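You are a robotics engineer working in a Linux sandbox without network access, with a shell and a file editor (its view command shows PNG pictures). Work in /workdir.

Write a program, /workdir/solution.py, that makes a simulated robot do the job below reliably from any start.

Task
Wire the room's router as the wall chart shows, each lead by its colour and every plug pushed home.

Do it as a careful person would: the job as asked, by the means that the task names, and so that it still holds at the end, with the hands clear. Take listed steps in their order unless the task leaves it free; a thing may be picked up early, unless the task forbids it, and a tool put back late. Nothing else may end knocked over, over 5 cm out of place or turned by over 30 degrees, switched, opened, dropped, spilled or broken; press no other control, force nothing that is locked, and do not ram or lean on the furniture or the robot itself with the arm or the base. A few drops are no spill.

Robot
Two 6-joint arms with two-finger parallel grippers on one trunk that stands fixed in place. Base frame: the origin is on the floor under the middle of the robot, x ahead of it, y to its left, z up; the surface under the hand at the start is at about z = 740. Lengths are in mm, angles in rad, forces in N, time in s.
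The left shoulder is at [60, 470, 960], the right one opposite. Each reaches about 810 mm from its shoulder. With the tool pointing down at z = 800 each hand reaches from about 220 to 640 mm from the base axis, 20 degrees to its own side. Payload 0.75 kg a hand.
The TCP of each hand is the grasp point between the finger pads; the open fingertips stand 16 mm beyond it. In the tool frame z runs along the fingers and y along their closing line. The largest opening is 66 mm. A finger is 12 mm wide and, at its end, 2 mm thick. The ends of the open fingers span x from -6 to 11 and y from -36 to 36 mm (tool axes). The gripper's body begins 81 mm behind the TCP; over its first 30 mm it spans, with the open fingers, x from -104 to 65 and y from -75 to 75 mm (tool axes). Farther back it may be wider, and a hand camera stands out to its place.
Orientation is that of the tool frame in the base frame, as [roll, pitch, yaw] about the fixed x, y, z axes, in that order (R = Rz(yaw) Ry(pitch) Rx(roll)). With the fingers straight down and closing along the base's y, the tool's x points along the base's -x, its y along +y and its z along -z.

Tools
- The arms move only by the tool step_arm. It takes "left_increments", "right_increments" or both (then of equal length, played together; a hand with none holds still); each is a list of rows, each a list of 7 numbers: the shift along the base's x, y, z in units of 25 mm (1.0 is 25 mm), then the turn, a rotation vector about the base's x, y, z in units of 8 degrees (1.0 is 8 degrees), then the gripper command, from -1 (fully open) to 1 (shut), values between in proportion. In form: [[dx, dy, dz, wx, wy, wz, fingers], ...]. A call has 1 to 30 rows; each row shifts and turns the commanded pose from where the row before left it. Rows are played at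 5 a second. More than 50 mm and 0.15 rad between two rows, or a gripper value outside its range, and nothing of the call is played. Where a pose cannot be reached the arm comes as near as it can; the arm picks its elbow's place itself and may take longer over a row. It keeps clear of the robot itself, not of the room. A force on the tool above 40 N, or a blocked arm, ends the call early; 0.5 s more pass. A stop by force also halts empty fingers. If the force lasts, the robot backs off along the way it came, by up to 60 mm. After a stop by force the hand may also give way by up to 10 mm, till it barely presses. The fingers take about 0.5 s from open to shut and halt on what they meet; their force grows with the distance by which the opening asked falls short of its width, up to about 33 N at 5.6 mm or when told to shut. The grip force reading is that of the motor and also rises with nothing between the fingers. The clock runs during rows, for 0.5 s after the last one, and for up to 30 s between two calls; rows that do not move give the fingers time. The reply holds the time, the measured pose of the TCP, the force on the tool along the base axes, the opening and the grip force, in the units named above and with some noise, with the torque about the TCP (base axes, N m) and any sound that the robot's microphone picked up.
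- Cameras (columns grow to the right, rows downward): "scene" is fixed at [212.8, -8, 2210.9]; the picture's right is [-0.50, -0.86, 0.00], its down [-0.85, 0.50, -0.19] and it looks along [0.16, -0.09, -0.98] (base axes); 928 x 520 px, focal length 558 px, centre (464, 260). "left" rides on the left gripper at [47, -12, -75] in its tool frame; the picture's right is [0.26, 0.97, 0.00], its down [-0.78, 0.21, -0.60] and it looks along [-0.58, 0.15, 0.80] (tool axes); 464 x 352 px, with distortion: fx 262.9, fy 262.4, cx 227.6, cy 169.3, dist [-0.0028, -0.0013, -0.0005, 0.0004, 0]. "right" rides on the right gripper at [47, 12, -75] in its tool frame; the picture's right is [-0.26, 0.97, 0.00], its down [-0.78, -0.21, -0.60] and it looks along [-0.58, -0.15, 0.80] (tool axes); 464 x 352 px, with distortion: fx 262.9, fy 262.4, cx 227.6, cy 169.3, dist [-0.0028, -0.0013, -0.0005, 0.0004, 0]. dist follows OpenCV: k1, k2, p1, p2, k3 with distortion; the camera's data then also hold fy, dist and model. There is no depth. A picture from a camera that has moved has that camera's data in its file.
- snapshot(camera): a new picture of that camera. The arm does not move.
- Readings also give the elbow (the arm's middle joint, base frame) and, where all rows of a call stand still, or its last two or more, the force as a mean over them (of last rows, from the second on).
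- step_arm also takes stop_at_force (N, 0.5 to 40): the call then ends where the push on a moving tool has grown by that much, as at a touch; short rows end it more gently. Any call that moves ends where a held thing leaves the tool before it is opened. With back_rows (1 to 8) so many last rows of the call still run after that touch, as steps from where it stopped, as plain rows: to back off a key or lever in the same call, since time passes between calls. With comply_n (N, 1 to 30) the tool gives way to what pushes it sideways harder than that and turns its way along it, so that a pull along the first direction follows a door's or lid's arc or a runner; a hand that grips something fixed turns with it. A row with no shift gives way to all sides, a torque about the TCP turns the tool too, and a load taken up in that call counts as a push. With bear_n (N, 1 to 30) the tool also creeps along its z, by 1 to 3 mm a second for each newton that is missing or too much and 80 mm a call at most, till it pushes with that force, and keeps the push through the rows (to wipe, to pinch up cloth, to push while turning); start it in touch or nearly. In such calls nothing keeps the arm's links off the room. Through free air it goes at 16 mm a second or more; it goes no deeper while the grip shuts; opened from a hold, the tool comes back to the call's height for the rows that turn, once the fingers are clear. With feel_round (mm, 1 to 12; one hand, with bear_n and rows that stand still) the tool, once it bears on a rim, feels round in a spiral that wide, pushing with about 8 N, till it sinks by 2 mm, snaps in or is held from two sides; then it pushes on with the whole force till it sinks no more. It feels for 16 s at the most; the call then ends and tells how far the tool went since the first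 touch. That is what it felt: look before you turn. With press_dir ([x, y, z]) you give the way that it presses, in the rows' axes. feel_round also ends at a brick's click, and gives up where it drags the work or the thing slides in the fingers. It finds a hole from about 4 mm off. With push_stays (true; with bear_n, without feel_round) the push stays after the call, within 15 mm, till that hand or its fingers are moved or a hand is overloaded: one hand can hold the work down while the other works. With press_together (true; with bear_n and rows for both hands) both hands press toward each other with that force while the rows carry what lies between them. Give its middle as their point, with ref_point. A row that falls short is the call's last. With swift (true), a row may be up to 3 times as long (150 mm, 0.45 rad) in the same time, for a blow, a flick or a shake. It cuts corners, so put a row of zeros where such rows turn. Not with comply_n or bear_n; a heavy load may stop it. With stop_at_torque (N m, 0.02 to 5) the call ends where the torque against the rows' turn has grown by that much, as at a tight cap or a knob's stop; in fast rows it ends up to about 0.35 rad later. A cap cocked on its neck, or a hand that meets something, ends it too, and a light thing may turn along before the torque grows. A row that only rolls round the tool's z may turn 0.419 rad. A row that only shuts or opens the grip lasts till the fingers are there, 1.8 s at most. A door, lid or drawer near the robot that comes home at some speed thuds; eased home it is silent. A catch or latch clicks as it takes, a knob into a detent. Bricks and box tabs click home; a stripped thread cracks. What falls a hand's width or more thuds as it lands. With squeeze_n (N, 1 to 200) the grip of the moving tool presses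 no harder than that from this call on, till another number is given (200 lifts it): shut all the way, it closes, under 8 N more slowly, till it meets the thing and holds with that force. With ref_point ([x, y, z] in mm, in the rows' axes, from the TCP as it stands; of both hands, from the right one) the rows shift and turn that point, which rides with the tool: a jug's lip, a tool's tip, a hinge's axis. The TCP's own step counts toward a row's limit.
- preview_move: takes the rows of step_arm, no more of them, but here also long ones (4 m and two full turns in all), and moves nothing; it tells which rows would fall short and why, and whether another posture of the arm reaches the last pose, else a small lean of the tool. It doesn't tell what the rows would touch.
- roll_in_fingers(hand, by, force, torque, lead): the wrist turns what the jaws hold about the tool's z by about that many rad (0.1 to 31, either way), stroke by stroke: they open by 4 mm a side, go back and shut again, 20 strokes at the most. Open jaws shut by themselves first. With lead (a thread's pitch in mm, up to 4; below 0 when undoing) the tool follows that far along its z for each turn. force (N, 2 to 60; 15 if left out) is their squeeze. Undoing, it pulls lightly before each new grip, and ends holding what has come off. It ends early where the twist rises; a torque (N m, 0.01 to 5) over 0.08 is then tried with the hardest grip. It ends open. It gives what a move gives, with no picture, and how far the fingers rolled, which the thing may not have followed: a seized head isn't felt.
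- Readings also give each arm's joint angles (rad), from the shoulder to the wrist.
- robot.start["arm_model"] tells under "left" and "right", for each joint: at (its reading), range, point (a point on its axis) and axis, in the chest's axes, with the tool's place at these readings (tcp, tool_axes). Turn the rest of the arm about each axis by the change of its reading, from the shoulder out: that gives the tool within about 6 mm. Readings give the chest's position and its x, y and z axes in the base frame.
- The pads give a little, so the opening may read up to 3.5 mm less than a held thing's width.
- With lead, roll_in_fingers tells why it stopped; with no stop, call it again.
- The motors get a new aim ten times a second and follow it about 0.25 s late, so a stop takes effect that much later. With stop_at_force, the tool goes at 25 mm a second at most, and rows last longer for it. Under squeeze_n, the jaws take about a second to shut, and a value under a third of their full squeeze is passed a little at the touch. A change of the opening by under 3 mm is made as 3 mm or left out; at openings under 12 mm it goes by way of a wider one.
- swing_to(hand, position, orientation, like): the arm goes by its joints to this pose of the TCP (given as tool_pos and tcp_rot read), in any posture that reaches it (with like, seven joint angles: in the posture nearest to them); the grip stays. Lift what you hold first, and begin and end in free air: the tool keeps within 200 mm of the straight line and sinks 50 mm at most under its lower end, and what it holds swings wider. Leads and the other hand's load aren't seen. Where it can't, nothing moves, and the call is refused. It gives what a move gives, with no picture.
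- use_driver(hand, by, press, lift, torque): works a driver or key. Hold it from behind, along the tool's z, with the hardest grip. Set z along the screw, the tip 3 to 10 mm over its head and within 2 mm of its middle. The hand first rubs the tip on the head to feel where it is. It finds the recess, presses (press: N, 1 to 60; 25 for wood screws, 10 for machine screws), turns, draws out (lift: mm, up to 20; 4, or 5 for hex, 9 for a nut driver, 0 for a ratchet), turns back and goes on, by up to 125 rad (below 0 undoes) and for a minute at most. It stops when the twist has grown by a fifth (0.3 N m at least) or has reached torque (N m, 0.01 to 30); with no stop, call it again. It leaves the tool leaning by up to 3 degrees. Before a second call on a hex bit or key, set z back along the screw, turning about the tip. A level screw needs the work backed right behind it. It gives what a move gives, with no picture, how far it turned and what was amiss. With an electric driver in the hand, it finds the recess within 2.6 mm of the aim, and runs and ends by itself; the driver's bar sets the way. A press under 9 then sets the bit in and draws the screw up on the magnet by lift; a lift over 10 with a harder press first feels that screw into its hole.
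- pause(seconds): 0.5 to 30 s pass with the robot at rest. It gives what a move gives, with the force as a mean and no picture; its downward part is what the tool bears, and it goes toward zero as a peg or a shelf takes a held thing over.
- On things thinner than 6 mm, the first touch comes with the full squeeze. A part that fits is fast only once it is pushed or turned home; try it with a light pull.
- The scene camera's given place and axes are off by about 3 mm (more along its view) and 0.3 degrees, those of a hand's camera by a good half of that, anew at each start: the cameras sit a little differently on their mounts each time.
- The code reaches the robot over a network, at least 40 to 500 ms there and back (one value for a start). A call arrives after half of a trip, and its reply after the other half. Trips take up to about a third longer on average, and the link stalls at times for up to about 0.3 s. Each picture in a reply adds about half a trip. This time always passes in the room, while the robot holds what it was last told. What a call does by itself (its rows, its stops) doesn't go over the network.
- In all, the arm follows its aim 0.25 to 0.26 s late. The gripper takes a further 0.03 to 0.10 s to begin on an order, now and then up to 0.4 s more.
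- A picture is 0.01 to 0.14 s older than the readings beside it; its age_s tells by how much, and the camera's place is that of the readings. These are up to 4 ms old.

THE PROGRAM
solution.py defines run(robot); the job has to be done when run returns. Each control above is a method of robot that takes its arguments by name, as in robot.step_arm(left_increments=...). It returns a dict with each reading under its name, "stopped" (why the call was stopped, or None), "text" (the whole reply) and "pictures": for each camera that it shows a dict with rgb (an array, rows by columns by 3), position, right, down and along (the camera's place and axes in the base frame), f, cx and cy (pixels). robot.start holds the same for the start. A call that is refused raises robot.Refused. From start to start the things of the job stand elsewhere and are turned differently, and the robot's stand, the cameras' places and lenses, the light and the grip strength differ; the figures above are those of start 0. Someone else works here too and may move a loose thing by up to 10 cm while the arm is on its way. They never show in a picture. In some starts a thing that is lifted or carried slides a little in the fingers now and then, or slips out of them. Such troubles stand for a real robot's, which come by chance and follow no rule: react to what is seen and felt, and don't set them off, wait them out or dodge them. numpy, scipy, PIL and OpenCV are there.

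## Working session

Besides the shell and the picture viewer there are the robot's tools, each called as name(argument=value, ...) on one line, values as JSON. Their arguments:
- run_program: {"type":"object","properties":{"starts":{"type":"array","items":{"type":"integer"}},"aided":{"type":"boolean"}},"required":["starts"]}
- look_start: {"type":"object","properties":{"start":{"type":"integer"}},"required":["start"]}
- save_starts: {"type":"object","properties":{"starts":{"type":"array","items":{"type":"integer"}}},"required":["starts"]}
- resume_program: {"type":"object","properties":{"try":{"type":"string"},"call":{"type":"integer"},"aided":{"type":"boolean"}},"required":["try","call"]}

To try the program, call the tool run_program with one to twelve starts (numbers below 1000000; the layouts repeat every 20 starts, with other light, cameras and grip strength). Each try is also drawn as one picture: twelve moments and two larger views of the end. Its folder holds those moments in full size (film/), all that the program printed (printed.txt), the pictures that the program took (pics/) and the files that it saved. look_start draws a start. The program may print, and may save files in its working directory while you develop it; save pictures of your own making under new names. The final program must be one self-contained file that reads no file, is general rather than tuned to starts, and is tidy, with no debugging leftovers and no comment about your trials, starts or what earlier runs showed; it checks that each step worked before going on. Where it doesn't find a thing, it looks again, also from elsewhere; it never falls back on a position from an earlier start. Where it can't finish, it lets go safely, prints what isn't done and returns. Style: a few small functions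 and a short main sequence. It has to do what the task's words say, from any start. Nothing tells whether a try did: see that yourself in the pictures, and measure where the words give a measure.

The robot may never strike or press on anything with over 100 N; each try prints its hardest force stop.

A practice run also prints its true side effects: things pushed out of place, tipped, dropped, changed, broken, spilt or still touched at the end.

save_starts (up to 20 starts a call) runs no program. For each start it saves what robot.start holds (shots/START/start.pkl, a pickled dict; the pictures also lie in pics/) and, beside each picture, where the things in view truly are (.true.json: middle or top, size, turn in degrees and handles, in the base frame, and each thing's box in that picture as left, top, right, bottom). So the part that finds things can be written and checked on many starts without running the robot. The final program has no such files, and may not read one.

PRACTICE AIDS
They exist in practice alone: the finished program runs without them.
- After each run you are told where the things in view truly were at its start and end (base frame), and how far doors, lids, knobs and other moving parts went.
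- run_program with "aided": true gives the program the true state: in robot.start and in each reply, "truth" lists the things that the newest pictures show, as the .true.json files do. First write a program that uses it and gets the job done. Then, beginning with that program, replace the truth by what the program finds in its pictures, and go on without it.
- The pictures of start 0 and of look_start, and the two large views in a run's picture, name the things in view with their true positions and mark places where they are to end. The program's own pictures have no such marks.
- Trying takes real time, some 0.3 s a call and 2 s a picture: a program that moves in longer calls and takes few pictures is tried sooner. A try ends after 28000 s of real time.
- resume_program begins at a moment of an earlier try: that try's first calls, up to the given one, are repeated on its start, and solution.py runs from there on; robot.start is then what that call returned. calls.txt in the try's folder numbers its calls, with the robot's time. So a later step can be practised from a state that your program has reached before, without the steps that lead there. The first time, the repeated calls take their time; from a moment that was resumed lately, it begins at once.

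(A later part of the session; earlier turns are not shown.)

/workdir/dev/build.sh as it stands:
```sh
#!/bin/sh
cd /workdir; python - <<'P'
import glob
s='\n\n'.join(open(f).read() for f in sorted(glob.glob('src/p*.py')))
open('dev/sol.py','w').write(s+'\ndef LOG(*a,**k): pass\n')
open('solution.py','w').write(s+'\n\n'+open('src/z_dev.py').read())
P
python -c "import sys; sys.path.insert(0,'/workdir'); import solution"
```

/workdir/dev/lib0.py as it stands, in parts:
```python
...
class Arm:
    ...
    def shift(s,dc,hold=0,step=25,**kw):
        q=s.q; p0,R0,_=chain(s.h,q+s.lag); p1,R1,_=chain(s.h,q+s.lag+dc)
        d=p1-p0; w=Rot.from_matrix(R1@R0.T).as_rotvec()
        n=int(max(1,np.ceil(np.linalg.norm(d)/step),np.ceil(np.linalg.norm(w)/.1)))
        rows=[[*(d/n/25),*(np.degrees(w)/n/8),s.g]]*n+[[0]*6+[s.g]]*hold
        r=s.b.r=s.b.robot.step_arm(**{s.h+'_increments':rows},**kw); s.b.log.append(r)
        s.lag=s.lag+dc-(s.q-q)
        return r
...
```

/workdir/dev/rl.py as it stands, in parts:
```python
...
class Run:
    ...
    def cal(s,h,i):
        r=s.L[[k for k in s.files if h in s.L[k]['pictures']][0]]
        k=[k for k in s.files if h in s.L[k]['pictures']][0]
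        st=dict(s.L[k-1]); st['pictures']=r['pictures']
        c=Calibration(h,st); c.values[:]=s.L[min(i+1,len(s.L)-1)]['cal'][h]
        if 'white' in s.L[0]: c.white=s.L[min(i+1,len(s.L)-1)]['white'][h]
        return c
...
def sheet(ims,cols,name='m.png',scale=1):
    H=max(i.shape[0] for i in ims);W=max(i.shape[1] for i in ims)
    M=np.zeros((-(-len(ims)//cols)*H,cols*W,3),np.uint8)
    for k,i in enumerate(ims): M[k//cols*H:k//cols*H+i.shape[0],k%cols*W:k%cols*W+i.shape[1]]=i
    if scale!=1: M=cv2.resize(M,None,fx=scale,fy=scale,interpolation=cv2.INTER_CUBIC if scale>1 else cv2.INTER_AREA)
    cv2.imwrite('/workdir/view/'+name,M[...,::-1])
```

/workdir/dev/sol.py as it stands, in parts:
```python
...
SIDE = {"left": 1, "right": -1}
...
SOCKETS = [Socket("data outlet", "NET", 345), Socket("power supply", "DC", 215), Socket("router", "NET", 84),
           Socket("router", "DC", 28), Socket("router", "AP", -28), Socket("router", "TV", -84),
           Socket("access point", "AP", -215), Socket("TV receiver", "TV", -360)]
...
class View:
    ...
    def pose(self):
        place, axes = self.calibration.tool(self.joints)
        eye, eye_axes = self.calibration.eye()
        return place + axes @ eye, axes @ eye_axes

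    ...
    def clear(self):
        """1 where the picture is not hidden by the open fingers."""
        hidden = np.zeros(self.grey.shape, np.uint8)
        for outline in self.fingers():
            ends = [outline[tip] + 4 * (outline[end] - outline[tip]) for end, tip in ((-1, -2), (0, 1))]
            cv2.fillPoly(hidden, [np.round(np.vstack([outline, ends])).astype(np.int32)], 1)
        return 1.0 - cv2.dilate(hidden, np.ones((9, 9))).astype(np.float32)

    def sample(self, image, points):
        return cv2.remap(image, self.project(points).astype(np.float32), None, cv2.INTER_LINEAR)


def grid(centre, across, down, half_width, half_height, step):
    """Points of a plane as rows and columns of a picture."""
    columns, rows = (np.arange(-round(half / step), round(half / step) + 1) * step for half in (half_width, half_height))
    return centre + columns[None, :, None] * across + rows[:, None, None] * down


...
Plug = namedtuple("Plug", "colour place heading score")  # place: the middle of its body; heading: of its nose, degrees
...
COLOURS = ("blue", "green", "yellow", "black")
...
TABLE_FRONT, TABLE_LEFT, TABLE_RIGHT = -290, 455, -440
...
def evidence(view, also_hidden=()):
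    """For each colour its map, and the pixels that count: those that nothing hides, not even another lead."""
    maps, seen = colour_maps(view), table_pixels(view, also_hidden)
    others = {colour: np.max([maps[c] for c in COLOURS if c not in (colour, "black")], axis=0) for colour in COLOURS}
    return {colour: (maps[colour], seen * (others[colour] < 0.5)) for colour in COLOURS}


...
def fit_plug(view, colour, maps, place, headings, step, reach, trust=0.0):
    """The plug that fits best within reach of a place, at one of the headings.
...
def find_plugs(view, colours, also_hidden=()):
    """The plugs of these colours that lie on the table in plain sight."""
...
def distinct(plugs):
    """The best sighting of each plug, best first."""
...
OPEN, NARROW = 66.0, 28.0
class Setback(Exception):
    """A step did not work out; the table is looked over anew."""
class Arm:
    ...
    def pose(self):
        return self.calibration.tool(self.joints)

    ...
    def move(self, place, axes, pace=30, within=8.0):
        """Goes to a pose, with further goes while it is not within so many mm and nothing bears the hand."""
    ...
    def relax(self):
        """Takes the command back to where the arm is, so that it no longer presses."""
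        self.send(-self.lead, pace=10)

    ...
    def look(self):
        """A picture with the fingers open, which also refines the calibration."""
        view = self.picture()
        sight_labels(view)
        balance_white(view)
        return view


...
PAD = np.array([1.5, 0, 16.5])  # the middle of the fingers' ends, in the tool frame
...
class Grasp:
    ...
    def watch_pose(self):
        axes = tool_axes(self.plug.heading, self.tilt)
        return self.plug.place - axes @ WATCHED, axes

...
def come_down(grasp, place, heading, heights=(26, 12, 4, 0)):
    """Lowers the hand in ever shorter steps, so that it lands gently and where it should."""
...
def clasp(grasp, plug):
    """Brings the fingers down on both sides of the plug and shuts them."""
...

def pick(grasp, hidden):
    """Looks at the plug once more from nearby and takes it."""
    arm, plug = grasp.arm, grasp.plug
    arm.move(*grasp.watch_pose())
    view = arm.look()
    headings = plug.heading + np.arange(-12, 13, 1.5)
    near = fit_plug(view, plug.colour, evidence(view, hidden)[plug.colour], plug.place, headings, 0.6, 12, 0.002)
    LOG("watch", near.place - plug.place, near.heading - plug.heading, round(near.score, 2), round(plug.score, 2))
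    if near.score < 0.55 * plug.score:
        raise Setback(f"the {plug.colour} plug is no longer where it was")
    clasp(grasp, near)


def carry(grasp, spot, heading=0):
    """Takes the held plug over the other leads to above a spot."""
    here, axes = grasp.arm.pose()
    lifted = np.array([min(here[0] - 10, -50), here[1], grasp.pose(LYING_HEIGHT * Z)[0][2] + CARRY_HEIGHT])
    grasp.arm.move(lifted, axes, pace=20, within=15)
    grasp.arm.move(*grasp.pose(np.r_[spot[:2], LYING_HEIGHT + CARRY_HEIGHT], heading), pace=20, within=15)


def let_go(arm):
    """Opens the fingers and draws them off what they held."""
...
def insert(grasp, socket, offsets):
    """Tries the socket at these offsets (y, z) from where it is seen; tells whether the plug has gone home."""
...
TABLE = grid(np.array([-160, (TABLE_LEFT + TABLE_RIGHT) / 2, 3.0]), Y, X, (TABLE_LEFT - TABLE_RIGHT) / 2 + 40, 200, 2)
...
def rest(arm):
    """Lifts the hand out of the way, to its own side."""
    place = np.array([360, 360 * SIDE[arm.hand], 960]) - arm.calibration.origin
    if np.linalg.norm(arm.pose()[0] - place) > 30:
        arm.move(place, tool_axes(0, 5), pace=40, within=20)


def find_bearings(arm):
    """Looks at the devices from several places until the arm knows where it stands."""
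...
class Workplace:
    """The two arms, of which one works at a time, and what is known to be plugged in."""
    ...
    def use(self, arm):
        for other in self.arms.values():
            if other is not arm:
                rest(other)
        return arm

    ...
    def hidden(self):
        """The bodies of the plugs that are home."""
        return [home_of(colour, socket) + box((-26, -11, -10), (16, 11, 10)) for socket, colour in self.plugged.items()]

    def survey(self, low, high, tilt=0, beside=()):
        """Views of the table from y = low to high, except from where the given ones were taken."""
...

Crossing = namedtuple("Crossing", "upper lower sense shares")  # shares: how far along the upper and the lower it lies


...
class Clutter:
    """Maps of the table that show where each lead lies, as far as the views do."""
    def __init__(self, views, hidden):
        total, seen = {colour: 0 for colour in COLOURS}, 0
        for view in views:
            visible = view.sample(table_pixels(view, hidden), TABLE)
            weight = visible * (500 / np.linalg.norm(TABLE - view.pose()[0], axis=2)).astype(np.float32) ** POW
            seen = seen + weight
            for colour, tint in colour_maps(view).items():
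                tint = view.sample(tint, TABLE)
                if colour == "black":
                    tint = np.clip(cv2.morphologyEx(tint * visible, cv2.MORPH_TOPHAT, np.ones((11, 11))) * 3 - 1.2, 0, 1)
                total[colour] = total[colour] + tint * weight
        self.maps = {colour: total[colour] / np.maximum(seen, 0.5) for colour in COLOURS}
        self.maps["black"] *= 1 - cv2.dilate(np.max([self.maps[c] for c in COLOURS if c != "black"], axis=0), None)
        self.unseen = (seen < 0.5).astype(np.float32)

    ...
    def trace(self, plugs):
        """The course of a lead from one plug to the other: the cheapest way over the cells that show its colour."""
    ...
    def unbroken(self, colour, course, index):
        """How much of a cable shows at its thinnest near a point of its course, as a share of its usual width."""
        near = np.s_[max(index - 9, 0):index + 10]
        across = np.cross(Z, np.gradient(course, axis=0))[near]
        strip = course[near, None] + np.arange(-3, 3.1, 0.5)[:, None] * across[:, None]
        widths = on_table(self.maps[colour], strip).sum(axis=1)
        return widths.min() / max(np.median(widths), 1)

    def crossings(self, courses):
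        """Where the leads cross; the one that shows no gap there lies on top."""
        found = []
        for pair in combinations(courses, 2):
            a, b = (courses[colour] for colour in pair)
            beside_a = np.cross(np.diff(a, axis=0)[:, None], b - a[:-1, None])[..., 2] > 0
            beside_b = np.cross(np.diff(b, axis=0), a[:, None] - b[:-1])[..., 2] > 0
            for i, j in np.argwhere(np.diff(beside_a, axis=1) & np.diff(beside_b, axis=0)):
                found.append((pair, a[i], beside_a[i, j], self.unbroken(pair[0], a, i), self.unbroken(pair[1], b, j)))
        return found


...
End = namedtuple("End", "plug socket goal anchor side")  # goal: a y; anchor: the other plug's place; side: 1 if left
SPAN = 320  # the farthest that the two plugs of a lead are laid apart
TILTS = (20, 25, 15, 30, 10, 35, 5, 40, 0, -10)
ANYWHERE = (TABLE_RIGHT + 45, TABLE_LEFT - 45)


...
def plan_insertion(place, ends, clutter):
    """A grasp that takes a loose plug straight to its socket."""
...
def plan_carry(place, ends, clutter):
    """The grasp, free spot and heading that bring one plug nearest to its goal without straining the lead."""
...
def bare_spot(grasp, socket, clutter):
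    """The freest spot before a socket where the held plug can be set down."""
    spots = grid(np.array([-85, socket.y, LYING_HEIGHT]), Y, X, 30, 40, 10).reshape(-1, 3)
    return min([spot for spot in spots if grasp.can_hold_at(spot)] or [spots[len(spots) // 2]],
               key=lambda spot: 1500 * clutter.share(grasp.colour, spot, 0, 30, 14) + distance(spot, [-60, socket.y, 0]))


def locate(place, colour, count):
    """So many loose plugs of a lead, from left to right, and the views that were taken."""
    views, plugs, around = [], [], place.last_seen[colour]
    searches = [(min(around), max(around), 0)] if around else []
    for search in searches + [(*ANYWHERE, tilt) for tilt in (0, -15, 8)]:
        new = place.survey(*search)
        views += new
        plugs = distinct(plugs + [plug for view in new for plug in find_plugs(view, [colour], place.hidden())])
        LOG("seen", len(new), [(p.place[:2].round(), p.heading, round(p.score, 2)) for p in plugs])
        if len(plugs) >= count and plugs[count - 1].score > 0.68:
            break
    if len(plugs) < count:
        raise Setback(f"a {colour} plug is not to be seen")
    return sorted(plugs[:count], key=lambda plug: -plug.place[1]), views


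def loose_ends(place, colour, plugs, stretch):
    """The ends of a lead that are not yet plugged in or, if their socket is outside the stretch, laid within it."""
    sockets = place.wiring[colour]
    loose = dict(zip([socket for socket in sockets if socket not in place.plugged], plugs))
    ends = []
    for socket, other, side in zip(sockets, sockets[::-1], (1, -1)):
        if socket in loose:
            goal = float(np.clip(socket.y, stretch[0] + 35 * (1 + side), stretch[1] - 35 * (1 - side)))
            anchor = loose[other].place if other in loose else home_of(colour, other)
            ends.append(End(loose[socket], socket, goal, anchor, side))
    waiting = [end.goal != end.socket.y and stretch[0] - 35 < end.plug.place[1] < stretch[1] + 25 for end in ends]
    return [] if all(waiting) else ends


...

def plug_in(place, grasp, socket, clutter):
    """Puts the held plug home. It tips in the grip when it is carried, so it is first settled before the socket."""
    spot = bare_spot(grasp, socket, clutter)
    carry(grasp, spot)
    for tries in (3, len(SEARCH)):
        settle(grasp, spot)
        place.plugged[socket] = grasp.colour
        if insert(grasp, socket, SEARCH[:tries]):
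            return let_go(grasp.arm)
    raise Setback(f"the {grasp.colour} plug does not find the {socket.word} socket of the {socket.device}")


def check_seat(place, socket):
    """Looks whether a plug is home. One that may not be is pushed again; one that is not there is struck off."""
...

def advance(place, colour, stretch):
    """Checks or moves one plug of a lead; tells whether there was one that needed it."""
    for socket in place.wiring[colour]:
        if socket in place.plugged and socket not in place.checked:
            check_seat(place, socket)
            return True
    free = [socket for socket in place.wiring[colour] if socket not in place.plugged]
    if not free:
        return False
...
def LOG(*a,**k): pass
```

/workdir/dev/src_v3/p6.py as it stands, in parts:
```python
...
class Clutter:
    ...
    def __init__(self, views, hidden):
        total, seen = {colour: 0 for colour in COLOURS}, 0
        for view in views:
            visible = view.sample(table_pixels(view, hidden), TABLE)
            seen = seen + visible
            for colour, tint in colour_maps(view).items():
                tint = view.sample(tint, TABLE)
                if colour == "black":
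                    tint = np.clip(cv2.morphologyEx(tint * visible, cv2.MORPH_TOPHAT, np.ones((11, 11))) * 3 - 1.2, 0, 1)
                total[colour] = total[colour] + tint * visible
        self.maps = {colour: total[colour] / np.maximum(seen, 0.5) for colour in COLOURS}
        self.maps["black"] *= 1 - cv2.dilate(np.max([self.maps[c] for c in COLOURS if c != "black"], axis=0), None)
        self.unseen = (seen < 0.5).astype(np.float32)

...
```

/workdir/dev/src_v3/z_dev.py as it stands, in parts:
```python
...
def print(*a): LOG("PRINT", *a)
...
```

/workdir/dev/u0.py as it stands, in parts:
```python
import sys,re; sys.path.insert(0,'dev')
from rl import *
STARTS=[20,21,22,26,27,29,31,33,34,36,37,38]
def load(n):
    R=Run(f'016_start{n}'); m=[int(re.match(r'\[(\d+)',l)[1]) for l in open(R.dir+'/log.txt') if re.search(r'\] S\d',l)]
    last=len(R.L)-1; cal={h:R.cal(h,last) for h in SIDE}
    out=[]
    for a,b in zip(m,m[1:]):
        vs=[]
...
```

```bash
cd /workdir && python - <<'P'
p=open('src/p6.py').read()
p=p.replace('''            weight = visible * (500 / np.linalg.norm(TABLE - view.pose()[0], axis=2)).astype(np.float32) ** POW
            seen = seen + weight
''','''            seen = seen + visible
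''').replace("tint * weight","tint * visible")
p=p.replace('''        near = np.s_[max(index - 9, 0):index + 10]
''','''        if colour == "black":
            return 0.47  # other cables are dark as well, so only their gaps tell
        near = np.s_[max(index - 9, 0):index + 10]
''')
p=p.replace('''                found.append((pair, a[i], beside_a[i, j], self.unbroken(pair[0], a, i), self.unbroken(pair[1], b, j)))
''','''                way = 1 if self.unbroken(pair[0], a, i) > self.unbroken(pair[1], b, j) else -1
                found.append(Crossing(*pair[::way], way if beside_a[i, j] else -way, (i / len(a), j / len(b))[::way]))
''')
p=p.replace('''Crossing = namedtuple("Crossing", "upper lower sense shares")  # shares: how far along the upper and the lower it lies
''','''# sense: 1 if the upper lead passes to the lower one's left; shares: how far along each of the two the crossing lies
Crossing = namedtuple("Crossing", "upper lower sense shares")
''')
open('src/p6.py','w').write(p)

p=open('src/p7.py').read()
a=p.index('def locate'); b=p.index('def loose_ends')
p=p[:a]+'''def locate(place, colour, count, views=()):
    """So many loose plugs of a lead, from left to right, and the views that it took to find them."""
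    around = place.last_seen[colour]
    searches = [(min(around), max(around), 0)] * bool(around) + [(*ANYWHERE, tilt) for tilt in (0, -15, 8)]
    plugs, new, views = [], views, list(views)
    while True:
        plugs = distinct(plugs + [plug for view in new for plug in find_plugs(view, [colour], place.hidden())])
        LOG("seen", colour, len(new), [(p.place[:2].round(), p.heading, round(p.score, 2)) for p in plugs])
        if not searches or len(plugs) >= count and plugs[count - 1].score > 0.68:
            break
        new = place.survey(*searches.pop(0))
        views += new
    if len(plugs) < count:
        raise Setback(f"a {colour} plug is not to be seen")
    plugs = sorted(plugs[:count], key=lambda plug: -plug.place[1])
    place.last_seen[colour] = [plug.place[1] for plug in plugs]
    return plugs, views


def plan_parting(order, plugs, clutter):
    """The end to be moved if a lead holds down one that comes before it in the order of work."""
    courses = {colour: clutter.trace(plugs[colour]) for colour in order}
    crossings = clutter.crossings(courses)
    LOG("CROSS", [round(np.linalg.norm(np.diff(k, axis=0), axis=1).sum()) for k in courses.values()], [(*c[:3], np.round(c.shares, 2).tolist()) for c in crossings])
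    for later, earlier in combinations(order[::-1], 2):
        between = [crossing for crossing in crossings if {crossing.upper, crossing.lower} == {later, earlier}]
        if not sum(crossing.sense for crossing in between if crossing.upper == later):
            continue
        if sum(crossing.sense for crossing in between if crossing.upper == earlier):
            # They are hooked: the plug of the one that is on top where they first cross jumps over the other.
            first = min(between, key=lambda crossing: sum(min(share, 1 - share) for share in crossing.shares))
            own, other = (round(share) for share in first.shares)
            colour, way = first.upper, -first.sense * (-1) ** (own + other)
            beyond = way * plugs[first.lower][other].place[1] + 60
        else:
            # The upper one steps aside, its far plug first if the near one needs the room.
            colour, way = later, 1 if courses[later][:, 1].mean() > courses[earlier][:, 1].mean() else -1
            own = int(way > 0)
            beyond = max((way * courses[earlier][:, 1]).max() + 35, way * plugs[colour][own].place[1] + 50)
            if way * plugs[colour][1 - own].place[1] < min(beyond + 55, 360):
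                own, beyond = 1 - own, beyond + 90
        plug = plugs[colour][own]
        goal = np.clip(way * max(beyond, way * plug.place[1] + 50), *ANYWHERE)
        return End(plug, None, goal, plugs[colour][1 - own].place, 1 - 2 * own)
    return None


'''+p[b:]
a=p.index('def advance'); 
p=p[:a]+'''def shift(place, grasp, spot, heading):
    """Lays a plug down elsewhere."""
    pick(place, grasp)
    place.last_seen[grasp.colour].append(spot[1])
    carry(grasp, spot, heading)
    come_down(grasp, spot, heading)
    let_go(grasp.arm)


def untangle(place, order):
    """Makes one move to free a lead from under another; tells whether there was one that needed it."""
    views, plugs = place.survey(*ANYWHERE, -15), {}
    for colour in order:
        plugs[colour], views = locate(place, colour, 2, views)
    clutter = Clutter(views, [])
    end = plan_parting(order, plugs, clutter)
    if end:
        LOG("PART", end)
        shift(place, *plan_carry(place, [end], clutter))
    return bool(end)


def advance(place, colour, stretch=ANYWHERE):
    """Walks a lead on by one plug, which goes in if its socket is within the stretch; tells whether it had to."""
    for socket in place.wiring[colour]:
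        if socket in place.plugged and socket not in place.checked:
            check_seat(place, socket)
            return True
    free = [socket for socket in place.wiring[colour] if socket not in place.plugged]
    if not free:
        return False
    plugs, views = locate(place, colour, len(free))
    ends = loose_ends(place, colour, plugs, stretch)
    if not ends:
        return False
    wanted = [np.clip(end.goal, end.anchor[1] - SPAN, end.anchor[1] + SPAN) for end in ends] + place.last_seen[colour]
    clutter = Clutter(views + place.survey(min(wanted), max(wanted), beside=views), place.hidden())
    insertion = plan_insertion(place, ends, clutter)
    if insertion:
        plug_in(place, *insertion, clutter)
    else:
        shift(place, *plan_carry(place, ends, clutter))
    return True


def free_hand(arm):
    """Lays down whatever the hand still holds, clear of the devices, and lifts the hand."""
    if arm.opening < OPEN:
        arm.relax()
        here, axes = arm.pose()
        if arm.opening == 0 and arm.width > 1:
            spot = np.array([min(here[0], -85), here[1], here[2]])
            arm.move(spot, axes, pace=10)
            arm.move(np.r_[spot[:2], 7 - (axes @ PAD)[2]], axes, pace=8, within=5)
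        let_go(arm)


def repeat(rounds, step, place, *details):
    """Repeats a step, also after setbacks, until it finds nothing more to do or the rounds are used up."""
    for left in range(rounds, -3, -1):
        try:
            for arm in place.arms.values():
                free_hand(arm)
            if left <= 0 or not step(place, *details):
                return
        except Setback as setback:
            print(setback)


def order_of_work(place):
    """The leads that must cross to the right, those of the left half and those of the right half; nearest first."""
    plugs = distinct([plug for view in place.survey(*ANYWHERE, -15) for plug in find_plugs(view, COLOURS)])
    way = {}
    for colour, sockets in place.wiring.items():
        lying = [plug.place[1] for plug in plugs if plug.colour == colour][:2]
        way[colour] = np.mean([socket.y for socket in sockets]) - np.mean(lying or [0])
    leads = sorted(place.wiring, key=lambda colour: abs(way[colour]))
    left = [colour for colour in leads if place.wiring[colour][0].y > 0]
    crossing = [colour for colour in leads if colour not in left and way[colour] < -200]
    return crossing, left, [colour for colour in leads if colour not in left + crossing]


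def wire(place):
    """Plugs in all leads, in an order in which none has to come out from under another."""
    crossing, left, right = order_of_work(place)
    repeat(8, untangle, place, crossing + left + right)
    for colour in crossing:
        repeat(12, advance, place, colour, FAR_LEFT)
        repeat(4, untangle, place, crossing + left + right)
    for colour in left:
        LOG("WALK", colour)
        repeat(20, advance, place, colour, BESIDE_FAR_LEFT if crossing else ANYWHERE)
    for colour in right + crossing + left:
        LOG("WALK", colour)
        repeat(20, advance, place, colour)
    place.checked.clear()
    for colour in place.wiring:
        repeat(12, advance, place, colour)


def run(robot):
    place = Workplace(robot)
    for arm in place.arms.values():
        if not find_bearings(place.use(arm)):
            return print("not done: the devices were not found")
        LOG(arm.hand, arm.calibration.origin, np.degrees(arm.calibration.offsets), arm.calibration.mount_shift)
    place.wiring = {c: (SOCKETS[a], SOCKETS[b]) for c, a, b in (("blue", 0, 2), ("green", 4, 6), ("black", 1, 3), ("yellow", 5, 7))}
    wire(place)
    for arm in place.arms.values():
        rest(arm)
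    for colour, sockets in place.wiring.items():
        for socket in set(sockets) - place.checked:
            print(f"not done: the {colour} plug is not home in the {socket.word} socket of the {socket.device}")
'''
p=p.replace('''    spot = bare_spot(grasp, socket, clutter)
    carry(grasp, spot)
''','''    spot = bare_spot(grasp, socket, clutter)
    pick(place, grasp)
    carry(grasp, spot)
''').replace('"""Puts the held plug home. It tips in the grip when it is carried, so it is first settled before the socket."""','"""Puts a plug home. It tips in the grip when it is carried, so it is first settled before the socket."""')
p=p.replace('''def plug_in(''','''def pick(place, grasp):
    """Looks at a plug once more from nearby and takes it."""
    arm, plug = place.use(grasp.arm), grasp.plug
    LOG("PLAN", plug.colour, arm.hand, plug.place[:2], plug.heading, grasp.along, grasp.tilt)
    arm.move(*grasp.watch_pose())
    view = arm.look()
    headings = plug.heading + np.arange(-12, 13, 1.5)
    near = fit_plug(view, plug.colour, evidence(view, place.hidden())[plug.colour], plug.place, headings, 0.6, 12, 0.002)
    LOG("watch", near.place - plug.place, near.heading - plug.heading, round(near.score, 2), round(plug.score, 2))
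    if near.score < 0.55 * plug.score:
        raise Setback(f"the {plug.colour} plug is no longer where it was")
    place.last_seen[plug.colour].remove(plug.place[1])
    clasp(grasp, near)


def plug_in(''')
p=p.replace('''ANYWHERE = (TABLE_RIGHT + 45, TABLE_LEFT - 45)
''','''ANYWHERE = (TABLE_RIGHT + 45, TABLE_LEFT - 45)  # stretches of the table, from one y to another
FAR_LEFT, BESIDE_FAR_LEFT = (285, ANYWHERE[1]), (-10, 216)
''')
p=p.replace('''    pick(place, grasp)
    place.last_seen[grasp.colour].append''','''    pick(place, grasp)
    LOG("   -> ", spot, round(heading))
    place.last_seen[grasp.colour].append''').replace('''    pick(place, grasp)
    carry(grasp, spot)
''','''    pick(place, grasp)
    LOG("   -> ", socket, spot)
    carry(grasp, spot)
''')
open('src/p7.py','w').write(p)
p=open('src/p5.py').read()
a=p.index('def pick'); b=p.index('def carry')
p=p[:a]+p[b:]
open('src/p5.py','w').write(p)
P
sh dev/build.sh
cat > dev/u1.py <<'E'
import sys,time; sys.path.insert(0,'dev')
from u0 import *
import sol
sol.LOG=print
cache=pickle.load(open('dev/u1.pkl','rb'))
order=['green','black','blue','yellow']
for n in STARTS:
    vs=load(n)[1]
    plugs=[Plug(*p) for p in cache[n]]
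    P={c:sorted([p for p in plugs if p.colour==c][:2],key=lambda p:-p.place[1]) for c in order}
    print(n,end=' '); e=plan_parting(order,P,Clutter(vs,[]))
    if e: print('     ',e)
E
python dev/u1.py
```

```text
20 CROSS [462, 459, 460, 462] [('blue', 'yellow', 1, [0.64, 0.33]), ('yellow', 'blue', 1, [0.19, 0.77])]
      End(plug=Plug(colour='yellow', place=array([-121.1, -221.8,    7. ]), heading=np.int64(-26), score=0.9022454023361206), socket=None, goal=np.float64(-114.11911222264155), anchor=array([-138.4, -337.3,    7. ]), side=1)
21 CROSS [459, 460, 461, 462] [('green', 'black', 1, [0.81, 0.52])]
22 CROSS [459, 461, 462, 462] [('green', 'black', 1, [0.88, 0.34])]
26 CROSS [459, 459, 461, 463] [('green', 'black', 1, [0.26, 0.18])]
27 CROSS [461, 460, 461, 462] [('black', 'green', -1, [0.37, 0.76])]
      End(plug=Plug(colour='black', place=array([-80.1,  65.3,   7. ]), heading=np.int64(6), score=0.8674561381340027), socket=None, goal=np.float64(-7.456691570525535), anchor=array([-106.4,  183.4,    7. ]), side=-1)
29 CROSS [460, 459, 459, 466] [('blue', 'yellow', 1, [0.72, 0.61])]
31 CROSS [462, 462, 466, 463] [('black', 'blue', 1, [0.53, 0.36]), ('blue', 'yellow', 1, [0.69, 0.43]), ('blue', 'yellow', -1, [0.89, 0.23])]
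33 CROSS [461, 462, 462, 461] [('blue', 'yellow', 1, [0.26, 0.17])]
34 CROSS [460, 463, 461, 462] [('green', 'black', 1, [0.31, 0.23])]
36 CROSS [462, 461, 459, 459] [('green', 'black', 1, [0.8, 0.76])]
37 CROSS [463, 464, 459, 463] [('blue', 'black', -1, [0.39, 0.84]), ('blue', 'yellow', 1, [0.75, 0.43])]
      End(plug=Plug(colour='blue', place=array([-119.2, -129.4,    7. ]), heading=np.int64(-30), score=0.8873386383056641), socket=None, goal=np.float64(-179.3504186709933), anchor=array([-57.7, -26.1,   7. ]), side=-1)
38 CROSS [463, 458, 463, 464] [('blue', 'yellow', 1, [0.63, 0.39]), ('yellow', 'blue', 1, [0.21, 0.79])]
      End(plug=Plug(colour='yellow', place=array([-123.9, -272.3,    7. ]), heading=np.int64(-30), score=0.8732782602310181), socket=None, goal=np.float64(-136.6236509293772), anchor=array([-152.8, -399.8,    7. ]), side=1)
```

run_program(starts=[20,27,37,38], aided=true)

```text
start 20: the program ran to its end; ended at 96 s after 55 calls; force stops 0; side effects: none; picture: runs/017_start20/film.png
truly, at the start (base frame, mm): blue lead middle [309.0, -274.0, 744.0]; blue plug middle [446.0, -223.0, 747.0], turned -88.0 degrees; blue plug middle [419.0, -339.0, 747.0], turned -92.0 degrees; black lead middle [329.0, -70.0, 743.0]; black plug middle [457.0, -27.0, 747.0], turned -98.0 degrees; black plug middle [441.0, -146.0, 747.0], turned -98.0 degrees; green lead middle [362.0, 180.0, 743.0]; green plug middle [492.0, 225.0, 747.0], turned -97.0 degrees; green plug middle [478.0, 106.0, 747.0], turned -97.0 degrees; yellow lead middle [282.0, -398.0, 744.0]; yellow plug middle [405.0, -388.0, 747.0], turned -116.0 degrees; yellow plug middle [388.0, -503.0, 747.0], turned -115.0 degrees
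truly, at the end (base frame, mm): blue lead middle [309.0, -274.0, 744.0]; blue plug middle [446.0, -223.0, 747.0], turned -88.0 degrees; blue plug middle [419.0, -339.0, 747.0], turned -92.0 degrees; black lead middle [329.0, -70.0, 743.0]; black plug middle [457.0, -27.0, 747.0], turned -98.0 degrees; black plug middle [441.0, -146.0, 747.0], turned -98.0 degrees; green lead middle [362.0, 180.0, 743.0]; green plug middle [492.0, 225.0, 747.0], turned -97.0 degrees; green plug middle [478.0, 106.0, 747.0], turned -97.0 degrees; yellow lead middle [282.0, -398.0, 744.0]; yellow plug middle [405.0, -388.0, 747.0], turned -116.0 degrees; yellow plug middle [388.0, -503.0, 747.0], turned -115.0 degrees
snaps 0 pokes 0 plans 0 prints 0 exc 1 calls 55

start 27: the program ran to its end; ended at 95 s after 53 calls; force stops 0; side effects: none; picture: runs/017_start27/film.png
truly, at the start (base frame, mm): blue lead middle [295.0, -171.0, 743.0]; blue plug middle [407.0, -92.0, 747.0], turned -81.0 degrees; blue plug middle [426.0, -210.0, 747.0], turned -81.0 degrees; black lead middle [311.0, 43.0, 744.0]; black plug middle [418.0, 119.0, 747.0], turned -84.0 degrees; black plug middle [444.0, 1.0, 747.0], turned -83.0 degrees; green lead middle [266.0, 156.0, 743.0]; green plug middle [403.0, 167.0, 747.0], turned -112.0 degrees; green plug middle [356.0, 52.0, 747.0], turned -111.0 degrees; yellow lead middle [359.0, -446.0, 743.0]; yellow plug middle [454.0, -347.0, 747.0], turned -70.0 degrees; yellow plug middle [495.0, -459.0, 747.0], turned -70.0 degrees
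truly, at the end (base frame, mm): blue lead middle [295.0, -171.0, 743.0]; blue plug middle [407.0, -92.0, 747.0], turned -81.0 degrees; blue plug middle [426.0, -210.0, 747.0], turned -81.0 degrees; black lead middle [311.0, 43.0, 744.0]; black plug middle [418.0, 119.0, 747.0], turned -84.0 degrees; green lead middle [266.0, 156.0, 743.0]; green plug middle [403.0, 167.0, 747.0], turned -112.0 degrees; green plug middle [356.0, 52.0, 747.0], turned -111.0 degrees; yellow lead middle [359.0, -446.0, 743.0]; yellow plug middle [454.0, -347.0, 747.0], turned -70.0 degrees; yellow plug middle [495.0, -459.0, 747.0], turned -70.0 degrees
snaps 0 pokes 0 plans 0 prints 0 exc 1 calls 53

start 37: the program ran to its end; ended at 95 s after 53 calls; force stops 0; side effects: none; picture: runs/017_start37/film.png
truly, at the start (base frame, mm): blue lead middle [336.0, -28.0, 745.0]; blue plug middle [468.0, -42.0, 747.0], turned -120.0 degrees; blue plug middle [408.0, -146.0, 747.0], turned -120.0 degrees; black lead middle [285.0, 114.0, 743.0]; black plug middle [420.0, 127.0, 747.0], turned -110.0 degrees; black plug middle [378.0, 15.0, 747.0], turned -110.0 degrees; green lead middle [299.0, 380.0, 743.0]; green plug middle [435.0, 399.0, 747.0], turned -108.0 degrees; green plug middle [398.0, 285.0, 747.0], turned -108.0 degrees; yellow lead middle [350.0, -157.0, 743.0]; yellow plug middle [486.0, -176.0, 747.0], turned -124.0 degrees; yellow plug middle [420.0, -276.0, 747.0], turned -124.0 degrees
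truly, at the end (base frame, mm): blue lead middle [336.0, -28.0, 745.0]; blue plug middle [468.0, -42.0, 747.0], turned -120.0 degrees; blue plug middle [408.0, -146.0, 747.0], turned -120.0 degrees; black lead middle [285.0, 114.0, 743.0]; black plug middle [420.0, 127.0, 747.0], turned -110.0 degrees; black plug middle [378.0, 15.0, 747.0], turned -110.0 degrees; green lead middle [299.0, 380.0, 743.0]; green plug middle [435.0, 399.0, 747.0], turned -108.0 degrees; green plug middle [398.0, 285.0, 747.0], turned -108.0 degrees; yellow lead middle [350.0, -157.0, 743.0]; yellow plug middle [486.0, -176.0, 747.0], turned -124.0 degrees; yellow plug middle [420.0, -276.0, 747.0], turned -124.0 degrees
snaps 0 pokes 0 plans 0 prints 0 exc 1 calls 53

start 38: the program ran to its end; ended at 86 s after 54 calls; force stops 0; side effects: none; picture: runs/017_start38/film.png
truly, at the start (base frame, mm): blue lead middle [278.0, -218.0, 744.0]; blue plug middle [399.0, -141.0, 747.0], turned -79.0 degrees; blue plug middle [401.0, -261.0, 747.0], turned -81.0 degrees; black lead middle [287.0, -14.0, 743.0]; black plug middle [398.0, 65.0, 747.0], turned -81.0 degrees; black plug middle [417.0, -54.0, 747.0], turned -81.0 degrees; green lead middle [302.0, 239.0, 743.0]; green plug middle [438.0, 258.0, 747.0], turned -108.0 degrees; green plug middle [401.0, 144.0, 747.0], turned -108.0 degrees; yellow lead middle [277.0, -348.0, 744.0]; yellow plug middle [402.0, -338.0, 747.0], turned -120.0 degrees; yellow plug middle [373.0, -465.0, 747.0], turned -117.0 degrees
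truly, at the end (base frame, mm): blue lead middle [278.0, -218.0, 744.0]; blue plug middle [399.0, -141.0, 747.0], turned -79.0 degrees; blue plug middle [401.0, -261.0, 747.0], turned -81.0 degrees; black lead middle [287.0, -14.0, 743.0]; black plug middle [398.0, 65.0, 747.0], turned -81.0 degrees; black plug middle [417.0, -54.0, 747.0], turned -81.0 degrees; green lead middle [302.0, 239.0, 743.0]; green plug middle [438.0, 258.0, 747.0], turned -108.0 degrees; green plug middle [401.0, 144.0, 747.0], turned -108.0 degrees; yellow lead middle [277.0, -348.0, 744.0]; yellow plug middle [402.0, -338.0, 747.0], turned -120.0 degrees; yellow plug middle [373.0, -465.0, 747.0], turned -117.0 degrees
snaps 0 pokes 0 plans 0 prints 0 exc 1 calls 54
```

```bash
cd /workdir && tail -25 runs/017_start20/log.txt | cut -c1-200
```

```text
[10 15] left [ 523.5 -164.4  739. ] [-0.1  0.2 -0.1  0.5  1.3  1.7] [-2.6  0.7  0.5]
[20 31] right [ 517.2 -165.   740.2] [-0.1 -0.2  0.2  0.8  2.7 -3.9] [-2.7 -0.7  0.8]
[55 96] EXC Traceback (most recent call last):
  File "solution.py", line 1222, in run
    try: _run(_R)
         ~~~~^^^^
  File "solution.py", line 1183, in run
    wire(place)
    ~~~~^^^^^^^
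  File "solution.py", line 1161, in wire
    repeat(8, untangle, place, crossing + left + right)
    ~~~~~~^^^^^^^^^^^^^^^^^^^^^^^^^^^^^^^^^^^^^^^^^^^^^
  File "solution.py", line 1139, in repeat
    if left <= 0 or not step(place, *details):
                        ~~~~^^^^^^^^^^^^^^^^^
  File "solution.py", line 1089, in untangle
    plugs[colour], views = locate(place, colour, 2, views)
                           ~~~~~~^^^^^^^^^^^^^^^^^^^^^^^^^
  File "solution.py", line 961, in locate
    searches = [(min(around), max(around), 0)] * bool(around) + [(*ANYWHERE, tilt) for tilt in (0, -15, 8)]
                 ~~~^^^^^^^^
ValueError: min() iterable argument is empty
```

```bash
cd /workdir && python - <<'P'
p=open('src/p7.py').read()
p=p.replace('''    searches = [(min(around), max(around), 0)] * bool(around) + [(*ANYWHERE, tilt) for tilt in (0, -15, 8)]
''','''    searches = ([(min(around), max(around), 0)] if around else []) + [(*ANYWHERE, tilt) for tilt in (0, -15, 8)]
''')
open('src/p7.py','w').write(p)
P
sh dev/build.sh
cat > dev/k0.py <<'E'
import sys; sys.path.insert(0,'dev')
from rl import *
ims=[]
for n in (20,21,22,26):
    R=Run(f'016_start{n}'); ks=sorted(R.files)
    for h in SIDE:
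        k=[i for i in ks if h in R.L[i]['pictures']][:2]
        for i in k: ims.append(np.ascontiguousarray(R.view(i).rgb.astype(np.uint8)[::-1,::-1]))
sheet(ims,4)
E
python dev/k0.py
```

```text
(no output)
```

View /workdir/view/m.png

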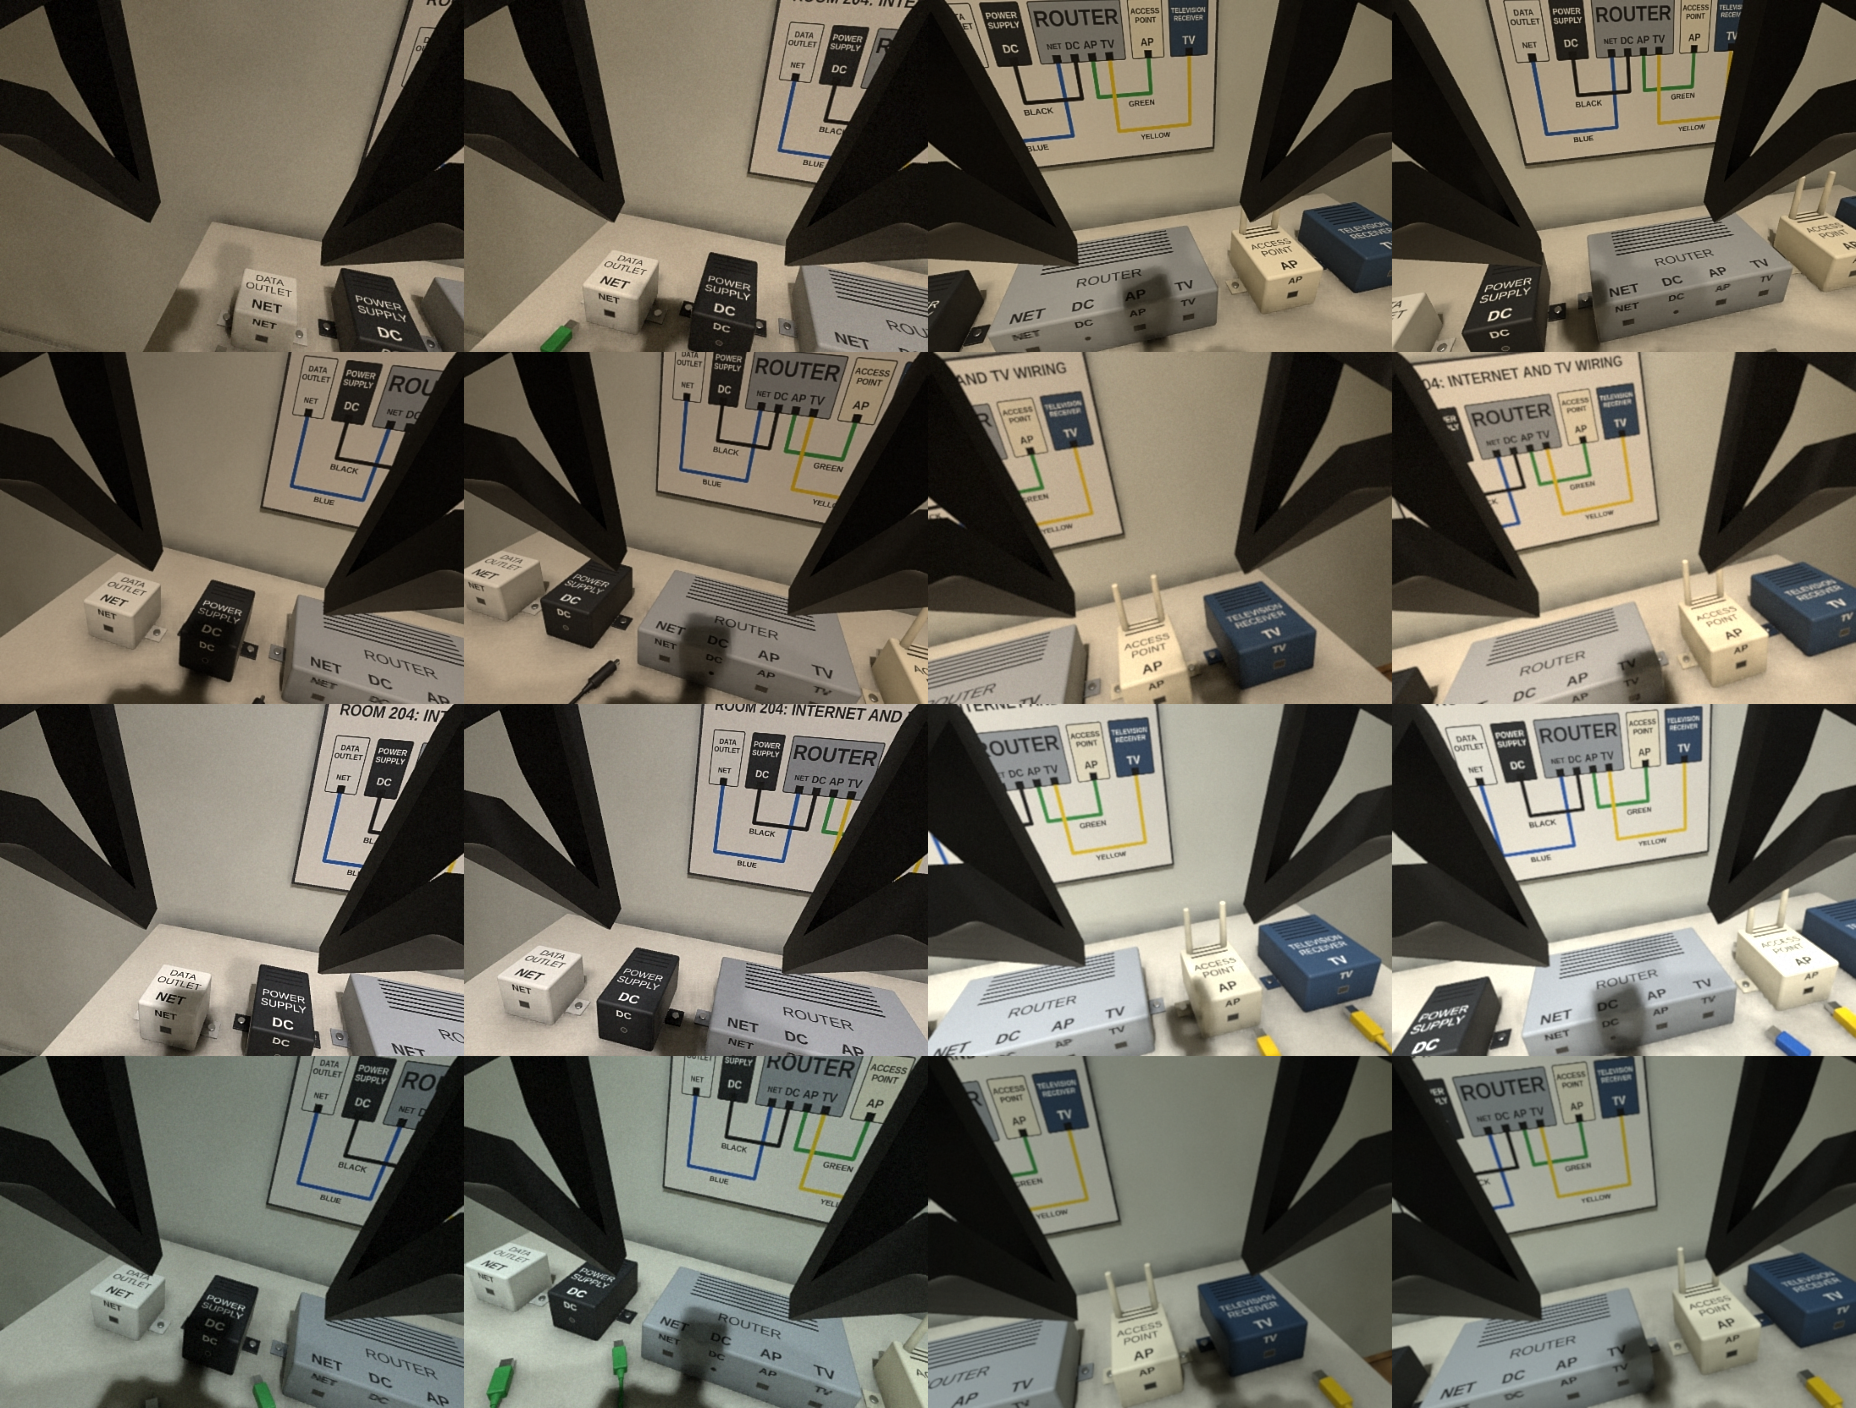

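```bash
cd /workdir && cat > dev/k1.py <<'E'
import sys; sys.path.insert(0,'dev')
from rl import *
ims=[]
for n in (20,21,22,26,27,29,31,33,37):
    R=Run(f'016_start{n}'); ks=sorted(R.files); last=len(R.L)-1
    G=grid(np.array([float(sys.argv[1]),0,240]),-Y,-Z,330,170,1.2); tot=0;w=0
    for h in SIDE:
        for i in [i for i in ks if h in R.L[i]['pictures']][:2]:
            v=R.view(i); v.calibration.values[:]=R.cal(h,last).values
            m=(v.sample(v.clear(),G)>.99)*1.; tot=tot+v.sample(v.rgb/np.percentile(v.rgb,90,axis=(0,1))*220,G)*m[...,None]; w=w+m
    ims.append(np.clip(tot/np.maximum(w,.1)[...,None],0,255).astype(np.uint8))
sheet(ims,3)
E
python dev/k1.py 225
```

```text
(no output)
```

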